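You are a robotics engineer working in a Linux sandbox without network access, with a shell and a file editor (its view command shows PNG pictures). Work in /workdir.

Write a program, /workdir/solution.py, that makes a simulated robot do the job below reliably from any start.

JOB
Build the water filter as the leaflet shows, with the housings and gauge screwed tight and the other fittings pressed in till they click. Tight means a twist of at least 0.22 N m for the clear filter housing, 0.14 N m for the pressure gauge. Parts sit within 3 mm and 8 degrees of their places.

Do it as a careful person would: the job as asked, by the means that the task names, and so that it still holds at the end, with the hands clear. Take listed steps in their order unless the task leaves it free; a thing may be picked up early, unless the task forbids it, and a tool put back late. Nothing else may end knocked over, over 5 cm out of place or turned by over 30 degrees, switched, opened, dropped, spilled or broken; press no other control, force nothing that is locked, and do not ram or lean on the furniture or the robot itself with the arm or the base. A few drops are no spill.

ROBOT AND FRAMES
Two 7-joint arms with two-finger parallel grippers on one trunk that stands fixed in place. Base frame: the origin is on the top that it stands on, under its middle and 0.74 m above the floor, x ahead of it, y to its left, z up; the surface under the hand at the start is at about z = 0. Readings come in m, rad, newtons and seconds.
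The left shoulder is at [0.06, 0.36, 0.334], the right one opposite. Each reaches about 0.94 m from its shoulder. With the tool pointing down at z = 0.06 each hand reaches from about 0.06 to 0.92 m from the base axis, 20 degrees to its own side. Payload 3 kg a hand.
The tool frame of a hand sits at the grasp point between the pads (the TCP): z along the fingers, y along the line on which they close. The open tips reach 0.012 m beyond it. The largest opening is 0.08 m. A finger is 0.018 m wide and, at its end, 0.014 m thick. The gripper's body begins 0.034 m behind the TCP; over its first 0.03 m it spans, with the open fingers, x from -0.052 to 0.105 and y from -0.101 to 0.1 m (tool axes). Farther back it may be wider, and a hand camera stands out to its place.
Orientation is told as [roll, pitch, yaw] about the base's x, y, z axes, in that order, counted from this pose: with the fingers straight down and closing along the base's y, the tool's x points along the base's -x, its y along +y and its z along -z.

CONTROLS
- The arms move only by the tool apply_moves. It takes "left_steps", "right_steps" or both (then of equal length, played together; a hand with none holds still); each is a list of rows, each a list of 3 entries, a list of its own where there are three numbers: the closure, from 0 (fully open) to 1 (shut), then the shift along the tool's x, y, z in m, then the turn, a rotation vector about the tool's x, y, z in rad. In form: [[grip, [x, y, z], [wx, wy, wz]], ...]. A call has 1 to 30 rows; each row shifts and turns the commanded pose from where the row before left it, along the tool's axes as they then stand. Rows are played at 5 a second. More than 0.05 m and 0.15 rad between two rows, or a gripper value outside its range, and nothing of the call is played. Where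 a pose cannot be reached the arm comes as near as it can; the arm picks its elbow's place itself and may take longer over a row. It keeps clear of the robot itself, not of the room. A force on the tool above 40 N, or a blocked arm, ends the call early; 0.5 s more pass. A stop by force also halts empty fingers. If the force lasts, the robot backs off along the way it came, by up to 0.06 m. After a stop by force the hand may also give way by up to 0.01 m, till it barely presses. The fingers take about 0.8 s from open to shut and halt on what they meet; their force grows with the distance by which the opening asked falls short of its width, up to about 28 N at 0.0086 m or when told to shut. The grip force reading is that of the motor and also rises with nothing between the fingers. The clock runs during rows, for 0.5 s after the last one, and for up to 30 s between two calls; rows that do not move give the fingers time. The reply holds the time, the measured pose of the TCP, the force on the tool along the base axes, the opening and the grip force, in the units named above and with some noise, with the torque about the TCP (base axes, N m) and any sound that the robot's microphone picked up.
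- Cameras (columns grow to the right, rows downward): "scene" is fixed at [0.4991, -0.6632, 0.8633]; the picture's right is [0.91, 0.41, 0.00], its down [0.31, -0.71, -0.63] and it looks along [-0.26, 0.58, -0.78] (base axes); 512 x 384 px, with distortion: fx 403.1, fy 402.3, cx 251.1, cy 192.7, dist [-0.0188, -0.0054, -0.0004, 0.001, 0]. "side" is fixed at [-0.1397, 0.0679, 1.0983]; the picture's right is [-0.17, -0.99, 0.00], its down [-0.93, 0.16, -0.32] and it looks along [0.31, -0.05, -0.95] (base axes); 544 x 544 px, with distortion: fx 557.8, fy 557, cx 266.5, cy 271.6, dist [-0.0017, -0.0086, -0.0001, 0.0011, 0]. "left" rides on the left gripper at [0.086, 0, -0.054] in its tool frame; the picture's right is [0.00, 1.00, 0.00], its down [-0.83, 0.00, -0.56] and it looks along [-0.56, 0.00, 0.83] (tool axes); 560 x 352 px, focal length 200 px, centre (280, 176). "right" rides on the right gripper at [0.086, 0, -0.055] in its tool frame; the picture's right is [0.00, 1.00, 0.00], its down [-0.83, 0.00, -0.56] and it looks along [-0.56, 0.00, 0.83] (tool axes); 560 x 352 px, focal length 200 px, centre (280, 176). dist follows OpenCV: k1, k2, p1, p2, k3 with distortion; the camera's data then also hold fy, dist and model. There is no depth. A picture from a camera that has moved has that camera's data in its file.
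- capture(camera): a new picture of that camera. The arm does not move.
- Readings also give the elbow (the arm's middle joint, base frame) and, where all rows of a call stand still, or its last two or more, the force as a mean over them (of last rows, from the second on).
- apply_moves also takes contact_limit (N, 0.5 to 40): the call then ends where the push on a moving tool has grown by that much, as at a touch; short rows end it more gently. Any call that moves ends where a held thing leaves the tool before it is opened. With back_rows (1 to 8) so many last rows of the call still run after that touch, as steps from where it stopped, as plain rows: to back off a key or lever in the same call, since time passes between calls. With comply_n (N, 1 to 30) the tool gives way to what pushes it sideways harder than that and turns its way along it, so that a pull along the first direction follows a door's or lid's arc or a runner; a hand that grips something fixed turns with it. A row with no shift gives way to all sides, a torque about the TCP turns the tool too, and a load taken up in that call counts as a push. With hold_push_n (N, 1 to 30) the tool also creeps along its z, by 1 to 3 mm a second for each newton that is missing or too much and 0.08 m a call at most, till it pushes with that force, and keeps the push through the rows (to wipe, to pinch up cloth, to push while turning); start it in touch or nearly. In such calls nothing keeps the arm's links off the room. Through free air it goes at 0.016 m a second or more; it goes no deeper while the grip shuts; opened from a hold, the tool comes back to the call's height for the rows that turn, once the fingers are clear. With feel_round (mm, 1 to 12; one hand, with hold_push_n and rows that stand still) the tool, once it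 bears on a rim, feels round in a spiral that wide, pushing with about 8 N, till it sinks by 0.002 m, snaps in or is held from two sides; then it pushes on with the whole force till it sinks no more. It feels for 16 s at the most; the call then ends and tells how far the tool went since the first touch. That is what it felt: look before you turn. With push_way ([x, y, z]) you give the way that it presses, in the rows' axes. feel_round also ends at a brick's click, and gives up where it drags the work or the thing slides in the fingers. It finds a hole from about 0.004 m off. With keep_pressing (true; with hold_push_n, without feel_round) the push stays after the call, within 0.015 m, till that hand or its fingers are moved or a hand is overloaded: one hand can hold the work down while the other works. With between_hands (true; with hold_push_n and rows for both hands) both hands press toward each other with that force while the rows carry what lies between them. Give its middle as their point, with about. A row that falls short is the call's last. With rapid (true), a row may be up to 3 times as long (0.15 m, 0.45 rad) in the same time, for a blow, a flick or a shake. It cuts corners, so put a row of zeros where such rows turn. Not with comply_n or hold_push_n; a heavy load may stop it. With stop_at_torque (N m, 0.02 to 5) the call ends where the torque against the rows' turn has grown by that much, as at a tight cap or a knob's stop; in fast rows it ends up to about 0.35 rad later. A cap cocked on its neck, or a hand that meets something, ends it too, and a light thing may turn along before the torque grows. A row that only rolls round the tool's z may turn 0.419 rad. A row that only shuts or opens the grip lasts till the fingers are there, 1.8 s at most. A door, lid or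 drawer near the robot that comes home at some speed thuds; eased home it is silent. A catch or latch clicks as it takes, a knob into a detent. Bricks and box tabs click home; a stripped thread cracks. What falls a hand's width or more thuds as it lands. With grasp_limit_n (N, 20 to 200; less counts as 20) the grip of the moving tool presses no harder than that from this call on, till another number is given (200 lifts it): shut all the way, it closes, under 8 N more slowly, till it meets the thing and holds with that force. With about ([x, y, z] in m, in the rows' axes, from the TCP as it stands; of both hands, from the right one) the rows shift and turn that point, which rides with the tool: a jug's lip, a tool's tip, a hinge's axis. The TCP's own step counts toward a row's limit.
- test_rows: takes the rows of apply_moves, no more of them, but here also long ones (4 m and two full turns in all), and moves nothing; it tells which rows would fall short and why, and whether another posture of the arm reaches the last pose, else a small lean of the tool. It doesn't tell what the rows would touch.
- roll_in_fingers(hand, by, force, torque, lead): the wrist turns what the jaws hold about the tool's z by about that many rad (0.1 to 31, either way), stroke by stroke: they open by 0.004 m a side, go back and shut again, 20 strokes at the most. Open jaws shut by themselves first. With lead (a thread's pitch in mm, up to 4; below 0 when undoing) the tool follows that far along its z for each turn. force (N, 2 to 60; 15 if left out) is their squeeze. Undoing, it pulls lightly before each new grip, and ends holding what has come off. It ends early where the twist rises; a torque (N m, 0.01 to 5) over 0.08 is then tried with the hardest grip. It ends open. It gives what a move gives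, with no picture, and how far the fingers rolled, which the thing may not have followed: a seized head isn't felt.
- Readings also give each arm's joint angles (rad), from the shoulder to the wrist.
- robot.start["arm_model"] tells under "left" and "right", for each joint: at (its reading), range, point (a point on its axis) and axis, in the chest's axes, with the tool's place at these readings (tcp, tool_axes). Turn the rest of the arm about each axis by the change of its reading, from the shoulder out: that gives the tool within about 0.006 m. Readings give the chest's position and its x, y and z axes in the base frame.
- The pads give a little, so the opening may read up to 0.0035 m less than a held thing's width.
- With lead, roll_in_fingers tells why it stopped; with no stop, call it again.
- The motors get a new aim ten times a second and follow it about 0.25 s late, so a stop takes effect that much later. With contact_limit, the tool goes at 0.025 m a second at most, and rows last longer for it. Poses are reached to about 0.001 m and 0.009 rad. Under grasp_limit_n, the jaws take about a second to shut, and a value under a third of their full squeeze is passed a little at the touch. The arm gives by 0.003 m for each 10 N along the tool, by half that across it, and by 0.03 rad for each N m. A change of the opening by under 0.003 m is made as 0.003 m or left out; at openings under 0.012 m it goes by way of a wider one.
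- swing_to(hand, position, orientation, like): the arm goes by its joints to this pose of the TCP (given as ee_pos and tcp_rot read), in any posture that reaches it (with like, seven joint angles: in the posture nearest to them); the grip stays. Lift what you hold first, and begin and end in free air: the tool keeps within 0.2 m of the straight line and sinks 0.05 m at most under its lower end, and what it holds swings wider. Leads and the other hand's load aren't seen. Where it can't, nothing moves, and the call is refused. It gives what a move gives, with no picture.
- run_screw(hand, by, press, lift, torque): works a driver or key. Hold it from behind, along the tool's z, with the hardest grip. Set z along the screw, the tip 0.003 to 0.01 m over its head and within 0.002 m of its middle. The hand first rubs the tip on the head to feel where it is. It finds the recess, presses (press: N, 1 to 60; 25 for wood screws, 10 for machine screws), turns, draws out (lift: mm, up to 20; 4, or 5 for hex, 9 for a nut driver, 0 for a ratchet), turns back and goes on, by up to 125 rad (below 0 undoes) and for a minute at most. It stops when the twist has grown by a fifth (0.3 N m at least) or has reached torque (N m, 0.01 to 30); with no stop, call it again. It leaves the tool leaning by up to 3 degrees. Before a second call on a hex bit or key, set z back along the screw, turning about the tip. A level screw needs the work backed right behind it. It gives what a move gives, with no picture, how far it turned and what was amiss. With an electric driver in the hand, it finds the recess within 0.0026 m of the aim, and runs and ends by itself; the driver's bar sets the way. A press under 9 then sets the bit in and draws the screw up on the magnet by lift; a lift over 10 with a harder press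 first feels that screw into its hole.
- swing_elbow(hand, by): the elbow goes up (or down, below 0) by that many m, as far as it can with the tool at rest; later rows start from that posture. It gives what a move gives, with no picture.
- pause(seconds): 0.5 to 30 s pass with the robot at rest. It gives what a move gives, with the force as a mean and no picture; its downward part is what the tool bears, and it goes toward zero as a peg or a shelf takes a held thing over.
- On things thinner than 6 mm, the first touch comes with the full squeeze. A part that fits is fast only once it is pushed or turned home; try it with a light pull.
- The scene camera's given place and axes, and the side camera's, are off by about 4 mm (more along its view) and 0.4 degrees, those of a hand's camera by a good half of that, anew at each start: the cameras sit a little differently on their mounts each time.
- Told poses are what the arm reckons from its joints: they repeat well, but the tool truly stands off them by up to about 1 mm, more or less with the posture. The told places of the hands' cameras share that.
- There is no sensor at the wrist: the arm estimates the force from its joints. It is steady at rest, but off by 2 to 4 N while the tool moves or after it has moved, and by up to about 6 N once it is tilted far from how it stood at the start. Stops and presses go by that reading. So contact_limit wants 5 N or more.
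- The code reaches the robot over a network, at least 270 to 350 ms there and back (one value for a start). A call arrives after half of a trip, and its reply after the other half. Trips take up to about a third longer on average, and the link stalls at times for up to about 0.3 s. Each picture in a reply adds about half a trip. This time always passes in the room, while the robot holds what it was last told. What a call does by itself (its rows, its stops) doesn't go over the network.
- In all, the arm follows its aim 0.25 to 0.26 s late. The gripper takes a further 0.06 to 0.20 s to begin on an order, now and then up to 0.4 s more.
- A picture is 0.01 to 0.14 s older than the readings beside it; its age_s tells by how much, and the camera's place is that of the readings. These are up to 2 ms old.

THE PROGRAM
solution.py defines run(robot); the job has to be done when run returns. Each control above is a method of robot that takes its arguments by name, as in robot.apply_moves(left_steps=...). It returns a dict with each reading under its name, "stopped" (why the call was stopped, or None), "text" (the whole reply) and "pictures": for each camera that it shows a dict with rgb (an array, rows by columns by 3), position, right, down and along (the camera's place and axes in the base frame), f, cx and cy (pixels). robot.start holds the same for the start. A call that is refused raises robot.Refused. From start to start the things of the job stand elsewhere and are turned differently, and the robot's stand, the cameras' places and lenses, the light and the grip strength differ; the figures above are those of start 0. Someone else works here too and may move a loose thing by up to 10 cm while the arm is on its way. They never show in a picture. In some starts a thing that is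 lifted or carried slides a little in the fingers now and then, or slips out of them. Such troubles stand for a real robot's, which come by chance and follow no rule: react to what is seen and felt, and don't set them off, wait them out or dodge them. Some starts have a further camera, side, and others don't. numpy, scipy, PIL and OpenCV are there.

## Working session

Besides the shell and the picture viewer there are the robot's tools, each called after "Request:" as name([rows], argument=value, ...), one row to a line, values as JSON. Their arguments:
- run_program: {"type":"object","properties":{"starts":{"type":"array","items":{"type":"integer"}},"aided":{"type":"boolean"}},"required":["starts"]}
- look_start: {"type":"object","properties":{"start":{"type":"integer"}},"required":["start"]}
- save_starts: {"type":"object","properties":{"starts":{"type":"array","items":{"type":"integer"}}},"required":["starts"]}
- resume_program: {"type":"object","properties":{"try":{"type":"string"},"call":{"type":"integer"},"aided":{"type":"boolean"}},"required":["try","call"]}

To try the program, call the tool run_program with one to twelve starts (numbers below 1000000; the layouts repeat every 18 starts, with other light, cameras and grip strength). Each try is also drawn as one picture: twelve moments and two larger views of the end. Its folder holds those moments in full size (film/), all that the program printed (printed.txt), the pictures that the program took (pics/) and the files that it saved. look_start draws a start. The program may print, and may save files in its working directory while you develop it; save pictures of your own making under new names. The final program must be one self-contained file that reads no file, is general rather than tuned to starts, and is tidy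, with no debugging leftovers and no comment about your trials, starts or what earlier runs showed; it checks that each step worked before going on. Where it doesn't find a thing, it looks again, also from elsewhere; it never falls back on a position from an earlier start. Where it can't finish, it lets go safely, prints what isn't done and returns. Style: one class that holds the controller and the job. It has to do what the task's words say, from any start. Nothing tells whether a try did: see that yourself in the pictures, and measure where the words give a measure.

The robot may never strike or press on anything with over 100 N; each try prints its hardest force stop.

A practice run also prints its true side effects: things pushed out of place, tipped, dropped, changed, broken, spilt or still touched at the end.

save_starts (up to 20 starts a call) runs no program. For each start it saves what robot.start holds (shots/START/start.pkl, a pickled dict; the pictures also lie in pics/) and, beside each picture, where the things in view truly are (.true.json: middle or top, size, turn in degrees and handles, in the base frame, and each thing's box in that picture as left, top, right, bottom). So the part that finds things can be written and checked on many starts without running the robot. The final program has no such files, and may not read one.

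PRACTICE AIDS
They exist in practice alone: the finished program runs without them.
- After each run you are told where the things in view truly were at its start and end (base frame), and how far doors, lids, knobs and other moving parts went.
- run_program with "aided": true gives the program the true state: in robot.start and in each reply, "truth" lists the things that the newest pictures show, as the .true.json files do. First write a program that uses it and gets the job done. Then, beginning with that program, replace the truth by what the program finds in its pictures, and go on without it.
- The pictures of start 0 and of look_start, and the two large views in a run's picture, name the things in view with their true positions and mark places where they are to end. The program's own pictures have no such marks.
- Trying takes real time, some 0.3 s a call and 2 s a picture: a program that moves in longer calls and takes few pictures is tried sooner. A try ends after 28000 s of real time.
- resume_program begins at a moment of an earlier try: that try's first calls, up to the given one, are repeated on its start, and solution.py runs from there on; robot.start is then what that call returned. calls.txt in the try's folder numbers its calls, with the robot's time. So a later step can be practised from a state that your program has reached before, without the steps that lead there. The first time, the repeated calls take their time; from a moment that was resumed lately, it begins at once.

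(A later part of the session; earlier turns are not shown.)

```bash
cd /workdir && cat src/60_builder.py
```

```text
# ---------------------------------------------------------------- the job

# Heights on the base, in mm, at which a part enters its place, at which the hand leaves it, and at which it ends.
HEIGHTS = {"ring": (55, 55, 34), **{colour: (56, 37, 37) for colour in COLLARS}, "housing": (129, 45.4, 38),
           "elbow": (47.7, 35.7, 35.7), "gauge": (45.5, 40, 36.3), "stopper": (45.5, 35, 35),
           "knob": (52.5, 40.5, 40.5), "spout": (53.5, 35.5, 35.5)}
LEAFLET_ORDER = ([("ring", place) for place in COLLARS.values()] + list(COLLARS.items())
                 + [("housing", place) for place in COLLARS.values()] + list(PORTS.items()))
PUSH_FITS = ("elbow", "stopper", "knob", "spout")
TIGHT_TWIST = {"housing": 0.22, "gauge": 0.14}
THREAD_RUN = 3 * 2 * math.pi
GREY_BOARD_PARTS = ("housing", "ring", "stopper", "elbow")
SEARCH_ORDER = ("grey board", "blue board", "leaflet", *["housing"] * 3, *["ring"] * 3, "green", "black", "cream",
                "stopper", "knob", "gauge", "elbow", "spout")
# Eye, heading and dip of the left camera for the first look round; the right one mirrors them.
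SURVEY = (((0.30, 0.02, 0.31), -20, 80), ((0.30, 0.12, 0.29), -90, 70), ((0.33, 0.20, 0.33), 0, 85),
          ((0.29, 0.34, 0.33), 0, 80), ((0.42, 0.47, 0.33), 0, 85), ((0.40, 0.52, 0.33), -80, 75))
TABLE = ((0.12, -0.6), (0.66, 0.62))
TABLE_SPOTS = [np.array([x, y, 0.03]) for x in (0.22, 0.46) for y in (-0.5, -0.25, 0, 0.25, 0.5)]
ARM_STIFFNESS = 3000


class FilterBuilder:
    """Builds the water filter. Whatever goes amiss raises a RuntimeError, and the step is planned anew."""

    def __init__(self, robot):
        self.robot, self.state, self.clicks = robot, robot.start, 0
        self.dice = np.random.default_rng(0)
        chest = frame(self.state["chest position"], np.transpose(self.state["chest axes"]))
        self.arms = [Record(name=name, side=side, chain=make_chain(self.state["arm_model"][name], chest), failures=[],
                            mount=Record(error=np.eye(4), doubt=8), closure=0.0, stance=None, part=None, grip=None)
                     for name, side in (("left", 1), ("right", -1))]
        for arm, other in (self.arms, self.arms[::-1]):
            arm.aim, arm.other, arm.idle_twin = self.tool(arm), other, arm_thing(other.chain, PARKED)
        self.things, self.missing = [make_thing("robot", np.eye(4))], []
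        self.base, self.walls = None, make_thing("walls", frame((0.63, 0.63, 0)))
        self.steps = [Record(kind=kind, place=place, part=None, run=0.0, done=False) for kind, place in LEAFLET_ORDER]

    # ........................................................... readings

    def read(self, arm, name):
        return np.array(self.state[f"{arm.name}_{name}"], float)

    def tool(self, arm):
        return frame(self.read(arm, "ee_pos"), Rotation.from_euler("xyz", self.read(arm, "tcp_rot")).as_matrix() @ DOWN)

    def bearing(self, arm):
        return self.read(arm, "contact_force")[2]

    def note(self, arm, reply, may_stop=False):
        """Takes in the reply to a move and keeps the commanded pose in step. Tells whether the move was stopped."""
        before, self.state = self.tool(arm), reply
        heard = [line for line in reply["text"].splitlines() if line.startswith("heard")]
        self.clicks += any("snap" in line or "click" in line for line in heard)
        tool, short = self.tool(arm), "out of reach" in reply["text"]
        if reply["stopped"] or short:
            arm.aim = tool
        elif pose_gap(before, tool)[0] > 0.02 and length(self.read(arm, "contact_force")) < 6:
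            arm.aim = halfway(arm.aim, tool)
        if arm.part and self.read(arm, "opening") < 0.3 * arm.grip.width:
            part, arm.part = arm.part, None
            part.pose = frame(tool[:3, 3] * (1, 1, 0))
            self.missing.append(part)
            raise RuntimeError(f"the {part.kind} slipped out of the fingers")
        if short or reply["stopped"] and not may_stop:
            raise self.failure(arm, "the arm did not get through")
        return bool(reply["stopped"])

    def failure(self, arm, why):
        """The error to raise where a stance has not worked; later plans avoid that stance."""
        arm.failures += [arm.stance.tool] if arm.stance else []
        return RuntimeError(why)

    # ............................................................. motion

    def play(self, arm, poses, **options):
        """Moves through the poses, one a row. Tells whether one of the options stopped it."""
        for first in range(0, len(poses), 30):
            rows = []
            for pose in poses[first:first + 30]:
                change = inverse(arm.aim) @ pose
                shift, spin = change[:3, 3].round(4), turn_vector(change).round(3)
                arm.aim = arm.aim @ frame(shift, turn(spin))
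                rows.append([arm.closure, shift.tolist(), spin.tolist()])
            if self.note(arm, self.robot.apply_moves(**{f"{arm.name}_steps": rows}, **options), bool(options)):
                return True
        return False

    def glide(self, arm, goal, step=0.045, **options):
        return self.play(arm, between(arm.aim, goal, step, 0.135), **options)

    def lower(self, arm, goal, step):
        """Comes down to the goal unless it is stopped twice at one height. Gives the height that is left."""
        left = np.inf
        while self.glide(arm, goal, step, contact_limit=8) and arm.aim[2, 3] - goal[2, 3] < left - 0.001:
            left = arm.aim[2, 3] - goal[2, 3]
        return self.tool(arm)[2, 3] - goal[2, 3]

    def relax(self, arm):
        """Takes the push off whatever the hand bears on."""
        if self.bearing(arm) > 7:
            self.glide(arm, shifted(arm.aim, (self.bearing(arm) - 2) / ARM_STIFFNESS * Z))

    def set_fingers(self, arm, opening):
        closure = round(float(np.clip(1 - opening / 0.08, 0, 1)), 3)
        if closure != arm.closure or self.read(arm, "opening") < opening - 0.003:
            arm.closure = closure
            self.play(arm, [arm.aim])
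        return float(self.read(arm, "opening"))

    def swing(self, arm, rung):
        """Goes by the joints to a pose and posture, or by rows along the same way."""
        start = self.read(arm, "joint angles")
        if length(start - rung.posture) > 0.2:
            angles = Rotation.from_matrix(rung.tool[:3, :3] @ DOWN).as_euler("xyz")
            try:
                reply = self.robot.swing_to(hand=arm.name, position=rung.tool[:3, 3].tolist(),
                                            orientation=angles.tolist(), like=rung.posture.tolist())
                arm.aim = rung.tool
                return self.note(arm, reply)
            except self.robot.Refused:
                pass
        tools = [arm.aim, *joint_frames(arm.chain, joint_line(start, rung.posture, 0.08))[1:-1, 7], rung.tool]
        return self.play(arm, [pose for a, b in zip(tools, tools[1:]) for pose in between(a, b, 0.045, 0.135)])

    def travel(self, stance, alone=True):
        """Takes a hand over everything to somewhere straight above a stance, with the other arm out of the way."""
        arm = stance.arm
        if alone:
            self.park(arm.other)
        if arm.closure == 1 and not arm.part:
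            self.set_fingers(arm, self.read(arm, "opening") + 0.012)
        arm.stance, points = stance, [HAND_POINTS, finger_points(self.read(arm, "opening"))]
        if arm.part:
            points.append(local(arm.grip.pose, probes(arm.part.kind).hull))
        start = Record(tool=arm.aim, posture=self.read(arm, "joint angles"))
        idle = arm_thing(arm.other.chain, self.read(arm.other, "joint angles"))
        way = plan_way(self.scene(), arm.chain, start, stance, np.vstack(points), idle)
        if way.cost == np.inf:
            raise self.failure(arm, "there is no free way for the arm")
        if way.rungs[0].tool[2, 3] > arm.aim[2, 3]:
            self.glide(arm, way.rungs[0].tool)
        for rung in way.rungs[1:]:
            self.swing(arm, rung)

    def park(self, arm):
        if length(self.read(arm, "joint angles") - PARKED) > 0.25:
            tool = joint_frames(arm.chain, PARKED)[0, 7]
            self.travel(Record(arm=arm, tool=tool, posture=PARKED), alone=False)
            self.sink_to(arm, tool)

    def sink_to(self, arm, tool):
        """Comes down through free air to a pose, if that lies much lower. Tells whether it did."""
        higher = arm.aim[2, 3] > tool[2, 3] + 0.01
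        if higher:
            self.glide(arm, tool)
        return higher

    # ............................................................. seeing

    def others(self, thing):
        return [other for other in self.things if other is not thing]

    def scene(self, without=None, arms=None, thorough=False):
        things = self.others(without) + [self.walls]
        return Record(arms=arms or [arm for arm in self.arms if not arm.part], things=things, thorough=thorough,
                      maps=relief(things + [make_thing("berth", np.eye(4))]))

    def snapshot(self, arm):
        picture = self.robot.capture(camera=arm.name)["pictures"][arm.name]
        return picture, arm.mount, self.tool(arm), float(self.read(arm, "opening"))

    def look(self, arm):
        return read_view(*self.snapshot(arm))

    def survey(self, again):
        """Looks over the whole table with both cameras, finds how they sit on the hands, and finds the things."""
        shots = []
        for arm in self.arms:
            self.glide(arm, frame((*arm.aim[:2, 3], 0.37), DOWN))
            self.glide(arm, frame((0.38, 0.05 + 0.35 * arm.side, 0.34), DOWN))
        for arm, (eye, heading, dip) in itertools.product(self.arms, SURVEY):
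            eye = np.multiply(eye, (1, arm.side, 1)) + bool(again) * self.dice.uniform(0, 0.02, 3)
            self.glide(arm, lookout(eye, heading * arm.side, dip))
            shots.append(self.snapshot(arm))
        views, mounts = [read_view(*shot) for shot in shots], [arm.mount for arm in self.arms]
        base = search("base", views, (0.1, -0.3), (0.6, 0.3), self.things, self.dice)
        if not base:
            raise RuntimeError("the base is not to be seen")
        refine([(view, base) for view in views], (6, 5, 4, 3, 2, 2, 1.5, 1), mounts)
        refine([pad_sighting(view) for view in views], (3, 2, 1.5, 1, 1, 0.7), mounts)
        for mount in mounts:
            mount.doubt = 3
        views = [read_view(*shot) for shot in shots]
        self.base = settle("base", base.pose[None], views, self.things, self.dice)
        self.things.append(self.base)
        left = 0.4 + table_edge(views[3:6], np.array([0.55, 0.4, 0]), Y, 0.35)
        self.walls.pose = frame((0.45 + table_edge(views[3:6], np.array([0.45, left - 0.17, 0]), X, 0.15), left, 0))
        for kind in SEARCH_ORDER:
            self.find_first(kind, views)

    def find_first(self, kind, views):
        """Finds a thing in the survey's views: a part round its own board first, then anywhere."""
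        tray = "grey board" if kind in GREY_BOARD_PARTS else "blue board"
        boards = [thing.pose for thing in self.things if thing.kind == tray and kind not in FURNITURE]
        areas = [(board[:2, 3] - 0.2, board[:2, 3] + 0.2) for board in boards] + [TABLE]
        hints, best = likely_poses(kind, self.things, self.dice), Record(score=0)
        for tries, area in zip((6, 12), areas):
            found = best.score < 0.8 and search(kind, views, *area, self.things, self.dice, hints, tries)
            best = found if found and found.score > best.score else best
        if best.score > (0.6 if kind in FURNITURE else 0.75):
            self.things.append(best)
            best.pose = best.pose if kind in FURNITURE else at_rest(kind, best.pose)
        elif kind not in FURNITURE:
            self.missing.append(best if best.score else make_thing(kind, (boards + [self.base.pose])[0]))

    def lose(self, thing):
        """The error to raise where a thing is not where it was; it is looked for before anything else is done."""
        self.things = self.others(thing)
        self.missing.append(thing)
        if self.step_of(thing):
            self.step_of(thing).part = None
        return RuntimeError(f"the {thing.kind} is not where it was")

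    def look_round(self, place, count):
        """Views of a place on the table from several sides."""
        stances, views = lookouts(self.scene(), place), []
        for _ in range(count * bool(stances)):
            arm = stances[0].arm
            now = self.read(arm, "joint angles")
            best = min(stances, key=lambda stance: stance.cost + 0.5 * length(stance.posture - now))
            self.travel(best)
            self.set_fingers(arm, 0.08)
            self.sink_to(arm, best.tool)
            views.append(self.look(arm))
            for stance in stances:
                stance.cost += 6 * math.exp(-(length(stance.eye - best.eye) / 0.13) ** 2)
        return views

    def find_again(self, thing):
        """Looks for a thing round where it was, then farther and farther away."""
        was, views = np.append(middle_of(thing)[:2], 0.03), []
        for place in [was] + sorted(TABLE_SPOTS, key=lambda spot: length(spot - was)):
            views += self.look_round(place, 3 if place is was else 2)
            hints = [shifted(turned(thing.pose, turn(spin * Z), was), (x, y, 0))
                     for x, y, spin in self.dice.normal(0, 1, (300, 3)) * self.dice.random((300, 1)) * (0.07, 0.07, 0.3)]
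            screens = [other for other in self.things if thing is not self.base or not self.step_of(other)]
            found = search(thing.kind, views, place - 0.2, place + 0.2, screens, self.dice, hints + [thing.pose])
            if found and found.score > 0.72:
                self.missing = [other for other in self.missing if other is not thing]
                self.things.append(thing)
                self.move_to(thing, found.pose if thing.kind in FURNITURE else at_rest(thing.kind, found.pose))
                self.check_neighbours(views[-3:], thing, middle_of(thing))
                return
        raise LookupError(f"the {thing.kind} is nowhere to be seen")

    def check_neighbours(self, views, target, place):
        """Makes sure that the loose parts round a place still are where they were, as far as they can be seen."""
        gone = []
        for thing in self.others(target):
            if thing.kind in HOLDS and not self.step_of(thing) and length((middle_of(thing) - place)[:2]) < 0.2:
                screens = self.others(thing) + [arm.part for arm in self.arms if arm.part]
                hull = carry(thing.pose, probes(thing.kind).hull)
                clear = [view for view in views if in_sight(view, hull, screens).mean() > 0.7]
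                if clear and refit(thing.kind, thing.pose, clear, leeway(0.002, 0.03), screens, (2, 1)).score < 0.4:
                    gone.append(self.lose(thing))
        if gone:
            raise gone[0]

    # ........................................................ bookkeeping
< truncated lines 273-293 >
...ep)

    def track(self, thing, view):
        """Fits the base or a board to a close view. Gives the motion by which its pose was put right."""
        screens = self.others(thing) + [arm.part for arm in self.arms if arm.part]
        flat = frame(thing.pose[:3, 3] * (1, 1, 0), thing.pose[:3, :3])
        seen = refit(thing.kind, flat, [view], leeway((0.003, 0.003, 0.0005), 0.02 * Z), screens, (5, 4, 3, 2, 1.5, 1, 1))
        if seen.fit < 0.4:
            raise self.lose(thing)
        change = seen.pose @ inverse(thing.pose)
        self.move_to(thing, seen.pose)
        return change

    # ........................................................... handling

    def approach(self, part, stance):
        """Brings the open fingers down round a part, as the camera shows it on the way. Gives the tool's goal."""
        arm, offset = stance.arm, inverse(part.pose) @ stance.tool
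        self.travel(stance)
        self.set_fingers(arm, stance.opening)
        views = [self.look(arm)]
        self.check_neighbours(views, part, middle_of(part))
        top = carry(part.pose, probes(part.kind).hull)[:, 2].max()
        hover = top + 0.012 - carry(stance.tool, FINGER_POINTS)[:, 2].min()
        for closer in (True, False):
            if self.step_of(part):
                self.track(self.base, views[-1])
            seen = refit(part.kind, part.pose, views, leeway((0.003, 0.003, 0.0003), 0.03), self.others(part))
            if seen.score < 0.5:
                raise self.lose(part)
            part.pose = part.pose if self.step_of(part) else at_rest(part.kind, seen.pose)
            tool = part.pose @ offset
            if np.any(np.greater(pose_gap(tool, stance.tool), (0.007, 0.15))):
                raise RuntimeError(f"the {part.kind} has moved a little")
            if not (closer and self.sink_to(arm, shifted(tool, hover * Z))):
                break
            views.append(self.look(arm))
        self.glide(arm, shifted(tool, (arm.aim[2, 3] - tool[2, 3] - 0.003) * Z))
        if self.lower(arm, tool, 0.004) > 0.003:
            self.glide(arm, shifted(tool, hover * Z))
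            self.lose(part)
            raise self.failure(arm, f"the fingers met something beside the {part.kind}")
        self.relax(arm)
        return tool

    def close_on(self, part, stance):
        width = self.set_fingers(stance.arm, 0)
        if not max(stance.grip.width - 0.005, 0.0015) < width < stance.grip.width + 0.003:
            self.set_fingers(stance.arm, stance.opening)
            self.lose(part)
            raise self.failure(stance.arm, f"the fingers did not get the {part.kind}")

    def take(self, part, stance):
        arm = stance.arm
        tool = self.approach(part, stance)
        self.close_on(part, stance)
        miss = local(tool, self.read(arm, "ee_pos")) * (1, 0, 1)
        arm.part, arm.grip = part, Record(**{**vars(stance.grip), "pose": stance.grip.pose @ frame(miss)})
        self.things = self.others(part)
        self.glide(arm, shifted(arm.aim, 0.024 * Z), 0.008)

    def line_up(self, stance):
        """Holds the part just over where it goes, as the camera shows both. Gives the part's pose there."""
        arm, part, goal = stance.arm, stance.arm.part, stance.part
        holders = [thing for thing in self.things if thing.kind in ("base", *SOCKETS) and (stance.depth or stance.final)]
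        holder = min(holders, key=lambda thing: room_round([thing], goal[None, :3, 3], 0.1)[0], default=None)
        self.travel(stance)
        for closer in (True, False):
            view = self.look(arm)
            part.pose = refit_held(part.kind, view.tool @ inverse(arm.grip.pose), view, self.dice).pose
            arm.grip.pose = inverse(part.pose) @ view.tool
            if holder:
                goal = self.track(holder, view) @ goal
            if closer:
                self.check_neighbours([view], part, goal[:3, 3])
            tool = goal @ arm.grip.pose
            if np.any(np.greater(pose_gap(tool, stance.tool), (0.008, 0.1))):
                raise RuntimeError(f"the {part.kind} needs another stance")
            if not (closer and self.sink_to(arm, shifted(tool, (stance.depth + 0.014) * Z))):
                break
        self.glide(arm, shifted(tool, (stance.depth + 0.006) * Z))
        return goal

    def feel_for_hole(self, arm, force):
        self.relax(arm)
        self.play(arm, [arm.aim] * 5, hold_push_n=force, feel_round=4, push_way=(-arm.aim[2, :3]).tolist())
        arm.aim = shifted(self.tool(arm), -max(0, self.bearing(arm) - 3) / ARM_STIFFNESS * Z)

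    def insert(self, arm, tool, depth, click):
        """Lowers the held part into its place and tells whether that worked; if not, it is drawn out again.

        A part that is to click is pressed home. Where no click is heard, a light pull shows whether it is fast.
        """
        clicks, slack = self.clicks, 0.0065 if click else 0.003
        left = self.lower(arm, tool, 0.003 if depth < 0.03 else 0.004)
        if left > slack and depth:
            self.feel_for_hole(arm, 26 if click else 9)
            tool = frame((*arm.aim[:2, 3], tool[2, 3]), tool[:3, :3])
            left = self.lower(arm, tool, 0.003)
        if click and self.clicks == clicks and left < slack:
            self.relax(arm)
            self.glide(arm, shifted(tool, -0.009 * Z), 0.001, contact_limit=27)
        self.relax(arm)
        if self.clicks > clicks if click else left < slack or not depth:
            return True
        home = click and self.tool(arm)[2, 3] < tool[2, 3] + 0.002
        fast = home and self.glide(arm, shifted(arm.aim, 0.007 * Z), 0.001, contact_limit=9)
        if not fast:
            self.glide(arm, shifted(tool, (depth + 0.01) * Z), 0.006)
        return fast

    def put(self, stance, step):
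        """Sets the held part down at a stance; if that is its seat, makes sure how it sits there."""
        arm, part = stance.arm, stance.arm.part
        goal, click = self.line_up(stance), stance.final and part.kind in PUSH_FITS
        if not self.insert(arm, goal @ arm.grip.pose, stance.depth, click):
            raise self.failure(arm, f"the {part.kind} did not go in")
        part.pose = self.seated_pose(step) if stance.final else goal
        if click:
            step.part, step.done = part, True
        self.let_go(arm, stance.opening)
        if stance.final and not click:
            self.check_seat(arm, part, step)

    def let_go(self, arm, opening):
        self.things.append(arm.part)
        arm.part = None
        self.set_fingers(arm, opening)
        self.glide(arm, shifted(arm.aim, 0.04 * Z), 0.014)

    def check_seat(self, arm, part, step):
        """Looks how a part sits in its place."""
        view = self.look(arm)
        self.track(self.base, view)
        seat, others = self.seated_pose(step), self.others(part)
        if part.kind == "ring":
            seen = refit_ring(seat, view, others)
        else:
            seen = refit(part.kind, seat, [view], leeway(0.001, 0.02), others)
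        part.pose = seen.pose
        if seen.fit < 0.45:
            raise self.lose(part)

    def push_ring_down(self, ring, step):
        """Presses the high side of a ring off the top of its collar with the fingertips."""
        outward = -level(azimuth_of(ring.pose[:3, 2] * ring.pose[2, 2]))
        stance = plan_poke(self.scene(ring), self.seat(step, 2)[:3, 3] + 0.025 * (outward + Z), outward)
        if stance.cost == np.inf:
            raise RuntimeError("there is no room to press the ring down")
        arm = stance.arm
        self.travel(stance)
        self.set_fingers(arm, 0)
        self.sink_to(arm, shifted(stance.tool, 0.03 * Z))
        tool = self.track(self.base, self.look(arm)) @ stance.tool
        self.glide(arm, shifted(tool, 0.003 * Z))
        self.glide(arm, shifted(tool, -0.012 * Z), 0.002, contact_limit=12)
        self.glide(arm, shifted(tool, 0.05 * Z), 0.02)
        self.check_seat(arm, ring, step)

    def turn_about(self, arm, axis, angle, sink, pace, **options):
        """Turns the hand about an upright axis as it sinks. Tells whether one of the options stopped it."""
        shares = np.linspace(0, 1, 2 + int(abs(angle) / pace))[1:]
        poses = [shifted(turned(arm.aim, turn(share * angle * Z), axis), -share * sink * Z) for share in shares]
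        return self.play(arm, poses, **options)

    def turned_since(self, arm, posture):
        """The angle by which the hand has turned clockwise since the arm had a posture."""
        tools = joint_frames(arm.chain, joint_line(posture, self.read(arm, "joint angles"), 0.3))[:, 7]
        return -np.sum(wrap(np.diff(np.arctan2(tools[:, 1, 1], tools[:, 0, 1]))))

    def turn_on(self, step, stroke):
        """Grips a threaded part, turns it by one stroke and lets go. Gives the twist that it stood, if it stopped."""
        arm, axis = stroke.arm, step.part.pose[:3, 3]
        lead = (HEIGHTS[step.kind][1] - HEIGHTS[step.kind][2]) * MM / THREAD_RUN
        self.close_on(step.part, stroke)
        start = self.read(arm, "joint angles")
        try:
            self.glide(arm, shifted(self.tool(arm), -0.001 * Z))
            free = min(stroke.sweep, THREAD_RUN - 0.7 - step.run)
            stopped = free > 0.1 and self.turn_about(arm, axis, -free, lead * free, stop_at_torque=0.8, **stroke.quick)
            rest = stroke.sweep - self.turned_since(arm, start)
            if rest > 0.1:
                stopped = self.turn_about(arm, axis, -rest, lead * rest, 0.06, stop_at_torque=0.5)
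            if stopped:
                self.play(arm, [turned(arm.aim, turn(-0.03 * Z), axis)] * 3)
            twist = self.read(arm, "moment")[2]
        finally:
            self.set_fingers(arm, stroke.opening)
            step.run += self.turned_since(arm, start)
            self.move_to(step.part, step.part.pose)
        return (twist - self.read(arm, "moment")[2]) * stopped

    def screw(self, step):
        """Turns a housing or the gauge down its thread, stroke by stroke, till the twist shows that it is tight."""
        part = step.part
        for thorough in (False, True):
            stroke = plan_stroke(self.scene(part, thorough=thorough), part.kind, self.seat(step, 2))
            if stroke.cost < 30:
                break
        if stroke.cost == np.inf:
            raise RuntimeError(f"there is no room to turn the {part.kind}")
        stroke.tool = part.pose @ inverse(self.seat(step, 2)) @ stroke.tool
        stroke.quick = {"pace": 0.3, "rapid": True} if stroke.tool[2, 2] < -0.99 else {"pace": 0.135}
        arm = stroke.arm
        self.approach(part, stroke)
        start = self.read(arm, "joint angles")
        for _ in range(4 + int(max(THREAD_RUN - step.run, 2) / stroke.sweep)):
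            if self.turn_on(step, stroke) > TIGHT_TWIST[part.kind] + 0.15:
                if step.run < 0.8 * THREAD_RUN:
                    raise self.failure(arm, f"the {part.kind} sticks on its thread")
                step.done = True
                return
            height = (part.pose @ stroke.grip.pose)[2, 3]
            self.turn_about(arm, part.pose[:3, 3], self.turned_since(arm, start), arm.aim[2, 3] - height, **stroke.quick)
        raise self.failure(arm, f"the {part.kind} does not get tight")

    # ............................................................ the job

    def plan(self, part, goal, depth, detour, thorough):
        for arm in self.arms:
            if arm.part is part:
                held = {(arm.name, -1): Record(arm=arm, grip=arm.grip, number=-1, cost=0)}
                return plan_move(self.scene(None, [arm], thorough), part, goal, depth, detour + 3, held)
        return plan_move(self.scene(part, None, thorough), part, goal, depth, detour)

    def choose_move(self, step, detour):
        """The easiest next move of a fitting part toward a step's seat."""
        goal, depth = self.seat(step, 1), (HEIGHTS[step.kind][0] - HEIGHTS[step.kind][1]) * MM
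        parts = [arm.part for arm in self.arms if arm.part] or self.loose_parts(step.kind)
        for thorough in (False, True):
            moves = [self.plan(part, goal if part.kind == step.kind else None, depth, detour, thorough) for part in parts]
            best = min(moves, key=lambda move: move.cost)
            if best.cost < 12:
                break
        if best.cost == np.inf:
            raise LookupError(f"there is no way to get the {step.kind} to its place")
        return best

    def advance(self, step, attempt):
        """Does the next thing that a step needs."""
        if not self.base:
            self.survey(attempt)
        while self.missing:
            self.find_again(self.missing[0])
        middle = carry(self.seated_pose(step), SHAPES[step.kind].middle)
        part = min(self.loose_parts(step.kind), key=lambda part: length(middle_of(part) - middle), default=None)
        off = middle_of(part) - middle if part else np.ones(3)
        if step.part:
            self.screw(step)
        elif length(off) < (0.007 if step.run else 0.003) and step.kind not in PUSH_FITS:
            step.part, step.done, part.pose = part, step.kind not in TIGHT_TWIST, self.seated_pose(step)
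        elif length(off[:2]) < 0.007 and step.kind == "ring":
            self.push_ring_down(part, step)
        else:
            step.run, move = 0.0, self.choose_move(step, 2 + 2 * attempt)
            if not move.take.arm.part:
                self.take(move.part, move.take)
            self.put(move.put, step)

    def complete(self, step):
        hitch = None
        for attempt in range(18):
            try:
                self.advance(step, attempt)
            except (RuntimeError, self.robot.Refused) as error:
                hitch = error
            if step.done:
                return
        raise LookupError(hitch or f"the {step.kind} does not get to its place")

    def stand_clear(self, arm):
        """Sets down whatever a hand still holds and takes the arm away."""
        for attempt in range(4):
            try:
                if arm.part:
                    move = self.plan(arm.part, None, 0, 0, True)
                    if move.cost < np.inf and attempt < 2:
                        self.put(move.put, None)
                    else:
                        self.lower(arm, shifted(arm.aim, -arm.aim[2, 3] * Z), 0.005)
                        self.let_go(arm, arm.grip.width + 0.016)
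                return self.park(arm)
            except (RuntimeError, self.robot.Refused) as error:
                print(f"The {arm.name} arm is not clear yet: {error}.")

    def run(self):
        try:
            for step in self.steps:
                self.complete(step)
        except LookupError as reason:
            print(f"Not done: {', '.join(step.kind for step in self.steps if not step.done)} ({reason}).")
        for arm in self.arms:
            self.stand_clear(arm)


def run(robot):
    FilterBuilder(robot).run()
```

```bash
cd /workdir && sed -n 268,298p src/60_builder.py; cat src/10_geometry.py src/20_models.py
```

```text
                    gone.append(self.lose(thing))
        if gone:
            raise gone[0]

    # ........................................................ bookkeeping

    def step_of(self, part):
        return next((step for step in self.steps if step.part is part), None)

    def loose_parts(self, *kinds):
        return [thing for thing in self.things if thing.kind in kinds and not self.step_of(thing)]

    def seat(self, step, stage):
        """The pose of a step's part as it enters (0), as the hand leaves it (1) or at its end (2), or in between."""
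        height = np.interp(stage, (0, 1, 2), HEIGHTS[step.kind])
        return self.base.pose @ frame(np.array([*step.place, height]) * MM, turn((step.kind == "elbow") * math.pi * Z))

    def seated_pose(self, step):
        return self.seat(step, 1 + step.run / THREAD_RUN if step.kind in TIGHT_TWIST else 2)

    def move_to(self, thing, pose):
        """Notes a thing's new pose; the parts that sit on the base go with it."""
        thing.pose = pose
        for step in self.steps:
            if step.part:
                step.part.pose = self.seated_pose(step)

    def track(self, thing, view):
        """Fits the base or a board to a close view. Gives the motion by which its pose was put right."""
        screens = self.others(thing) + [arm.part for arm in self.arms if arm.part]
        flat = frame(thing.pose[:3, 3] * (1, 1, 0), thing.pose[:3, :3])
import functools
import itertools
import math
from types import SimpleNamespace as Record

import cv2
import numpy as np
from scipy.spatial.transform import Rotation

MM = 0.001
DEG = math.pi / 180
X, Y, Z = np.eye(3)
DOWN = np.diag([-1.0, 1.0, -1.0])
CORNERS = np.array(list(itertools.product((-1, 1), repeat=3)))


# ------------------------------------------------------------------ poses

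def unit(v):
    return np.asarray(v, float) / (np.linalg.norm(v) + 1e-12)


def length(v):
    return float(np.linalg.norm(v))


def wrap(angle):
    return (angle + math.pi) % (2 * math.pi) - math.pi


def turn(vector):
    """The rotation matrix of a rotation vector."""
    return cv2.Rodrigues(np.asarray(vector, float))[0]


def turn_vector(matrix):
    return Rotation.from_matrix(matrix[:3, :3]).as_rotvec()


def turn_onto(a, b):
    """The shortest rotation that takes direction a to direction b."""
    axis = np.cross(a, b)
    if length(axis) < 1e-9:
        axis = 1e-9 * np.cross(a, Y if abs(a[1]) < 0.9 else X)
    return turn(unit(axis) * math.atan2(length(axis), np.dot(a, b)))


def angle_between(a, b):
    return math.atan2(length(np.cross(a, b)), np.dot(a, b))


def level(azimuth):
    return np.array([math.cos(azimuth), math.sin(azimuth), 0.0])


def azimuth_of(v):
    return math.atan2(v[1], v[0])


def frame(place=(0, 0, 0), axes=np.eye(3)):
    pose = np.eye(4)
    pose[:3, :3], pose[:3, 3] = axes, place
    return pose


def inverse(pose):
    return frame(-pose[:3, 3] @ pose[:3, :3], pose[:3, :3].T)


def carry(pose, points):
    """Points given in a frame, told in the frame's parent."""
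    return np.asarray(points) @ pose[:3, :3].T + pose[:3, 3]


def local(pose, points):
    return (np.asarray(points) - pose[:3, 3]) @ pose[:3, :3]


def shifted(pose, by):
    return frame(pose[:3, 3] + by, pose[:3, :3])


def turned(pose, rotation, about):
    return frame(about + rotation @ (pose[:3, 3] - about), rotation @ pose[:3, :3])


def pose_gap(a, b):
    """Distance and angle between two poses."""
    cosine = (np.sum(a[:3, :3] * b[:3, :3]) - 1) / 2
    return length(a[:3, 3] - b[:3, 3]), math.acos(min(1.0, max(-1.0, cosine)))


def halfway(a, b):
    return frame((a[:3, 3] + b[:3, 3]) / 2, a[:3, :3] @ turn(turn_vector(a[:3, :3].T @ b[:3, :3]) / 2))


def between(a, b, step, angle):
    """Evenly spaced poses from a (left out) to b."""
    shift, spin = b[:3, 3] - a[:3, 3], turn_vector(a[:3, :3].T @ b[:3, :3])
    count = max(1, math.ceil(length(shift) / step - 1e-6), math.ceil(length(spin) / angle - 1e-6))
    return [frame(a[:3, 3] + shift * k / count, a[:3, :3] @ turn(spin * k / count)) for k in range(1, count + 1)]


# ----------------------------------------------------------------- shapes

def rod(start, end, radius, colour=None, bore=0.0, rims="SEse"):
    """A cylinder or tube, sizes in mm. A single number stands for a point on the z axis.

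    `rims` names the rims that show as edges: the outer Start and End, the inner start and end.
    """
    start, end = (np.array(p if np.ndim(p) else (0, 0, p), float) * MM for p in (start, end))
    return Record(pose=frame(start, turn_onto(Z, unit(end - start))), height=length(end - start),
                  radius=radius * MM, bore=bore * MM, colour=colour, rims=rims)


def pipe(points, radius, colour):
    return [rod(a, b, radius, colour, rims="") for a, b in zip(points, points[1:])]


def block(low, high, colour=None, within=np.eye(4), edges=True):
    """A box between two corners, in mm."""
    low, high = np.array(low, float) * MM, np.array(high, float) * MM
    return Record(pose=within @ frame((low + high) / 2), half=np.abs(high - low) / 2, colour=colour, edges=edges)


def make_shape(rods=(), blocks=(), step=3 * MM):
    """A union of rods and blocks, with points every `step` along its sharp edges."""
    def spread(span, least=1):
        count = max(least, int(span / step + 0.37))
        return (np.arange(count)[:, None] + 0.5) / count

    points, tangents, side_rod, side_height = [np.zeros((0, 3))], [np.zeros((0, 3))], [], []
    for index, r in enumerate(rods):
        for rim in r.rims:
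            radius, height = r.radius if rim in "SE" else r.bore, r.height if rim in "Ee" else 0
            if radius:
                angles = 2 * math.pi * spread(2 * math.pi * radius, 12)
                points.append(carry(r.pose, radius * (np.cos(angles) * X + np.sin(angles) * Y) + height * Z))
                tangents.append((np.cos(angles) * Y - np.sin(angles) * X) @ r.pose[:3, :3].T)
        heights = r.height * spread(r.height)[:, 0]
        side_rod += [index] * len(heights)
        side_height += list(heights)
    for b in blocks:
        for axis in range(3 * b.edges):
            along, first, second = np.roll(np.eye(3), -axis, 0)
            for corner in (first + second, first - second, second - first, -first - second):
                line = ((2 * spread(2 * b.half[axis]) - 1) * along + corner) * b.half
                points.append(carry(b.pose, line))
                tangents.append(np.tile(b.pose[:3, axis], (len(line), 1)))
    shape = Record(rods=list(rods), blocks=list(blocks), points=np.vstack(points), tangents=np.vstack(tangents),
                   side_rod=np.array(side_rod, int), side_height=np.array(side_height),
                   start=np.array([r.pose[:3, 3] for r in rods]).reshape(-1, 3),
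                   axis=np.array([r.pose[:3, 2] for r in rods]).reshape(-1, 3),
                   height=np.array([r.height for r in rods]), radius=np.array([r.radius for r in rods]),
                   bore=np.array([r.bore for r in rods]))
    ends = np.vstack([shape.start, shape.start + shape.axis * shape.height[:, None]])
    pad = np.tile(shape.radius[:, None] * np.sqrt(np.abs(1 - shape.axis ** 2)), (2, 1))
    extent = np.vstack([ends - pad, ends + pad] + [carry(b.pose, CORNERS * b.half) for b in blocks])
    shape.middle, shape.half = (extent.max(0) + extent.min(0)) / 2, (extent.max(0) - extent.min(0)) / 2
    shape.reach = length(shape.half)
    return shape


def cast(shape, eye, rays, shrink=0.0):
    """For each ray and solid: how many ray lengths from the eye it is first met (inf for a miss)."""
    hits = []
    with np.errstate(all="ignore"):
        if shape.rods:
            offset = eye - shape.start
            rise, lead = rays @ shape.axis.T, np.sum(offset * shape.axis, 1)
            a = np.sum(rays ** 2, 1)[:, None] - rise ** 2 + 1e-18
            b = rays @ offset.T - rise * lead
            base = b * b - a * (np.sum(offset ** 2, 1) - lead ** 2)
            outer = np.sqrt(base + a * (shape.radius - shrink) * np.abs(shape.radius - shrink))
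            inner = np.sqrt(base + a * np.where(shape.bore > 0, shape.bore + shrink, 0) ** 2)
            foot, head = (shrink - lead) / rise, (shape.height - shrink - lead) / rise
            enter = np.maximum((-b - outer) / a, np.minimum(foot, head))
            leave = np.minimum((-b + outer) / a, np.maximum(foot, head))
            enter = np.where(np.abs(enter * a + b) < inner, (inner - b) / a, enter)
            hits.append(np.where((enter < leave) & (leave > 0), enter, np.inf))
        for box in shape.blocks:
            origin, way, half = local(box.pose, eye), rays @ box.pose[:3, :3], box.half - shrink
            near, far = (-half - origin) / way, (half - origin) / way
            enter, leave = np.minimum(near, far).max(1), np.maximum(near, far).min(1)
            hits.append(np.where((enter < leave) & (leave > 0), enter, np.inf)[:, None])
    return np.hstack(hits)


def outline(shape, eye):
    """Points and tangents of a shape's edges and silhouettes from an eye point, and which of them it shows."""
    points, tangents = shape.points, shape.tangents
    if shape.rods:
        offset = eye - shape.start
        offset = offset - shape.axis * np.sum(offset * shape.axis, 1)[:, None]
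        distance = np.linalg.norm(offset, axis=1) + 1e-9
        toward = offset / distance[:, None]
        cosine = np.minimum(1.0, shape.radius / distance)
        front = toward * (shape.radius * cosine * (cosine < 1))[:, None]
        across = np.cross(shape.axis, toward) * (shape.radius * np.sqrt(1 - cosine ** 2))[:, None]
        k = shape.side_rod
        spine = shape.start[k] + shape.axis[k] * shape.side_height[:, None] + front[k]
        points = np.vstack([points, spine + across[k], spine - across[k]])
        tangents = np.vstack([tangents, shape.axis[k], shape.axis[k]])
    return points, tangents, cast(shape, eye, points - eye, 0.15 * MM).min(1) > 1


def clearance(shape, points):
    """Signed distances to a shape from points in its frame."""
    nearest = np.full(len(points), np.inf)
    if shape.rods:
        rise = points @ shape.axis.T - np.sum(shape.start * shape.axis, 1)
        square = np.sum(points ** 2, 1)[:, None] - 2 * points @ shape.start.T + np.sum(shape.start ** 2, 1)
        aside = np.sqrt(np.abs(square - rise ** 2))
        radial = np.maximum(aside - shape.radius, np.where(shape.bore > 0, shape.bore, -1) - aside)
        axial = np.abs(rise - shape.height / 2) - shape.height / 2
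        outside = np.hypot(np.maximum(radial, 0), np.maximum(axial, 0))
        nearest = (outside + np.minimum(np.maximum(radial, axial), 0)).min(1)
    for box in shape.blocks:
        over = np.abs(local(box.pose, points)) - box.half
        outside = np.sqrt(np.sum(np.maximum(over, 0) ** 2, 1))
        nearest = np.minimum(nearest, outside + np.minimum(over.max(1), 0))
    return nearest


def skin(shape, count):
    """About `count` points spread over a shape's open faces, with their normals, areas and colours."""
    faces = []
    for r in shape.rods:
        faces += [(r, 0, 2 * math.pi * r.radius * r.height)]
        faces += [(r, end, math.pi * (r.radius ** 2 - r.bore ** 2)) for end in (-1, 1)]
    for b in shape.blocks:
        faces += [(b, way, 4 * np.prod(b.half) / abs(b.half @ way)) for way in (X, Y, Z, -X, -Y, -Z)]
    total, rows = sum(area for _, _, area in faces), []
    for index, (solid, way, area) in enumerate(faces):
        number = max(2, round(count * area / total))
        u, v = (np.arange(number)[:, None] + 0.5) / number, (np.arange(number)[:, None] + index / 3) * 0.618034 % 1
        if np.ndim(way):
            first, second = np.roll(way, 1), np.roll(way, 2)
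            normals, points = np.tile(way, (number, 1)), (way + (2 * u - 1) * first + (2 * v - 1) * second) * solid.half
        else:
            normals = np.cos(2 * math.pi * v) * X + np.sin(2 * math.pi * v) * Y
            points = normals * solid.radius + u * solid.height * Z
            if way:
                points = normals * np.sqrt(u * solid.radius ** 2 + (1 - u) * solid.bore ** 2)
                normals, points = np.tile(way * Z, (number, 1)), points + (way > 0) * solid.height * Z
        points, normals = carry(solid.pose, points), normals @ solid.pose[:3, :3].T
        bare = clearance(shape, points + 0.2 * MM * normals) > 0
        rows += [(point, normal, area / number, solid.colour) for point, normal in zip(points[bare], normals[bare])]
    points, normals, areas, colours = zip(*rows)
    return Record(points=np.array(points), normals=np.array(normals), areas=np.array(areas), colours=colours)


# ----------------------------------------------------------------- things

def finger_blocks(opening):
    half = opening / 2 / MM
    steps = ((9, 0, 14, -9, 12), (10, 6, 21, -19, -9), (11, 10, 27, -35, -19))
    return [block((-w, side * (half + inner), top), (w, side * (half + outer), tip))
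            for side in (-1, 1) for w, inner, outer, top, tip in steps]


def pad_lines():
    """Edges of the open fingers that their own camera sees."""
    lines = (((8.7, 41.5, 9.83), (8.7, 52.8, 9.83)), ((8.7, 49.28, -5.1), (8.7, 49.28, 7.8)),
             ((8.7, 54.32, -2.5), (8.7, 54.32, 7.8)), ((8.7, 54.32, -3.46), (10.4, 67.05, -26)),
             ((-8, 41.5, -6.6), (-8, 47.8, -6.6)), ((-6, 47.03, -6.6), (6, 47.03, -6.6)))
    return make_shape([rod(*np.multiply(line, (1, side, 1)), 0, rims="") for line in lines for side in (-1, 1)],
                      step=1.5 * MM)


PALM = [block((-19, -102, -60), (19, 102, -34))]
PAD_LINES = pad_lines()
CAMERA_PLACE = np.array([86, 0, -54]) * MM

DECK = 34
COLLARS = {"cream": (-86, 24), "black": (0, 24), "green": (86, 24)}
PORTS = {"elbow": (-120, -44), "gauge": (-60, -44), "stopper": (0, -44), "knob": (60, -44), "spout": (120, -44)}
# Sockets on the parts boards: x, y, top and bore.
SOCKETS = {"grey board": ((-42, -5, 22, 5), (52, -5, 22, 5)), "blue board": ((0, -80, 21, 5), (45, 92, 29, 6.3))}
# Length and radius of the fittings' stems.
STEMS = {"elbow": (12, 4.7), "gauge": (11, 4.5), "stopper": (10.5, 4.3), "spout": (18, 5.9)}
FURNITURE = ("base", "leaflet", "grey board", "blue board")
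TWO_ENDED = ("ring", *COLLARS)
ROUND = ("housing", "stopper", "knob", "gauge", *TWO_ENDED)


def base_shape():
    rods = []
    for colour, (x, y) in COLLARS.items():
        rods += [rod((x, y, DECK), (x, y, 48.5), 23.9, bore=21.8, rims="S"),
                 rod((x, y, 37), (x, y, 50.7), 22.4, bore=21.8, rims="se"), rod((x, y, 37), (x, y, 56), 6.4),
                 rod((x, y, DECK), (x, y, 36.9), 21.8, colour, rims="")]
    for port, radius, bore, top in (("elbow", 10, 5.1, 47.7), ("gauge", 9, 5.2, 45.5), ("stopper", 9, 4.9, 45.5),
                                    ("knob", 9, 0, 40), ("knob", 3.9, 0, 52.5), ("spout", 11, 6.2, 53.5)):
        rods.append(rod(PORTS[port] + (DECK,), PORTS[port] + (top,), radius, bore=bore, rims="SEe"))
    for z in (3.5, DECK - 3.5):
        rods += pipe([(141.5 * a, 66.5 * b, z) for a, b in ((1, 1), (-1, 1), (-1, -1), (1, -1), (1, 1))], 3.5, None)
    return make_shape(rods, [block((-145, -70, 3.5), (145, 70, DECK - 3.5), "white", edges=False),
                             block((-141.5, -66.5, 0), (141.5, 66.5, DECK), "white", edges=False)], 4 * MM)


def board_shape(name, colour, rails=()):
    sockets = [rod((x, y, 8), (x, y, top), bore + 3, bore=bore, rims="e") for x, y, top, bore in SOCKETS[name]]
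    bars = [block((x - 2, -117.5, 8), (x + 2, -53.5, 15), edges=False) for x in rails]
    return make_shape(sockets, [block((-124.5, -124.5, 0), (124.5, 124.5, 8), colour)] + bars, 6 * MM)


def leaflet_shape():
    front, back = frame((0, -99 * MM, 0), turn(-30 * DEG * X)), frame((0, 96.5 * MM, 0), turn(9.5 * DEG * X))
    return make_shape([], [block((-210.5, 0, 5.5), (210.5, 1, 303), "white", front),
                           block((-200, -1, 0), (200, 0, 265), None, back, edges=False)], 8 * MM)


def spout_shape():
    bend = [(29.8 * (1 - math.cos(a)), 0, 124.1 + 29.8 * math.sin(a)) for a in np.linspace(0, 162 * DEG, 9)]
    tube = pipe([(0, 0, 38)] + bend, 4.55, "steel")
    tube[-1].rims = "E"
    return make_shape(tube + [rod(0, 18, 5.9, "steel", rims="S"), rod(18, 37.5, 9.8, "steel")])


SHAPES = {
    "base": base_shape(),
    "robot": make_shape([rod(0, 75, 48), rod((0, 0, 75), (-120, 0, 1030), 20)]
                        + [rod((60, y, 0), (60, y, 400), 72) for y in (-360, 360)], [block((-125, -32, 75), (62, 32, 102))]),
    "berth": make_shape([rod((60, y, 40), (60, y, 430), 95) for y in (-360, 360)]),
    "walls": make_shape([], [block((0, -1700, 0), (150, 150, 1500)), block((-1200, 0, 0), (150, 150, 1500))], 1.0),
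    "leaflet": leaflet_shape(),
    "grey board": board_shape("grey board", "grey", [x + side for x in (-84, 0, 84) for side in (-14.5, 14.5)]),
    "blue board": board_shape("blue board", "azure"),
    "ring": make_shape(pipe([26.8 * level(k * math.pi / 10) + 2 * Z for k in range(21)], 2, "orange"), step=6 * MM),
    "housing": make_shape([rod(0, 11, 27.3, rims="S"), rod(11, 93, 27.3, "clear", rims="E"),
                           rod(93, 111.3, 15.3, "white", rims="E")], step=4 * MM),
    **{colour: make_shape([rod(0.7, 91.3, 20.1, colour, bore=6.8)]) for colour in COLLARS},
    "stopper": make_shape([rod(0, 10.5, 4.3, "red"), rod(10.5, 25, 7.85, "red")], step=1.5 * MM),
    "knob": make_shape([rod(0, 12, 14.4, "blue", bore=4.5, rims="Ss"), rod(12, 18.5, 14.4, "blue", rims=""),
                        rod(18.5, 20.2, 13.5, "blue", rims="E")], step=2 * MM),
    "gauge": make_shape([rod(0, 12, 4.5, rims="S"), rod(12, 20, 6.5, rims=""), rod(20, 33.5, 20, "black"),
                         rod(33.5, 34, 17.8, "white", rims="E")]),
    "elbow": make_shape([rod(0, 12, 4.7, "white", rims="S"), rod(12, 36.5, 9.1, "white", rims="S"),
                         rod(36.5, 39, 6.5, "white", rims="E"), rod((7, 0, 29), (24.5, 0, 29), 7.6, "white", rims="E"),
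                         rod((24.5, 0, 29), (28, 0, 29), 6.2, "blue", rims="E")], step=2 * MM),
    "spout": spout_shape(),
}
```

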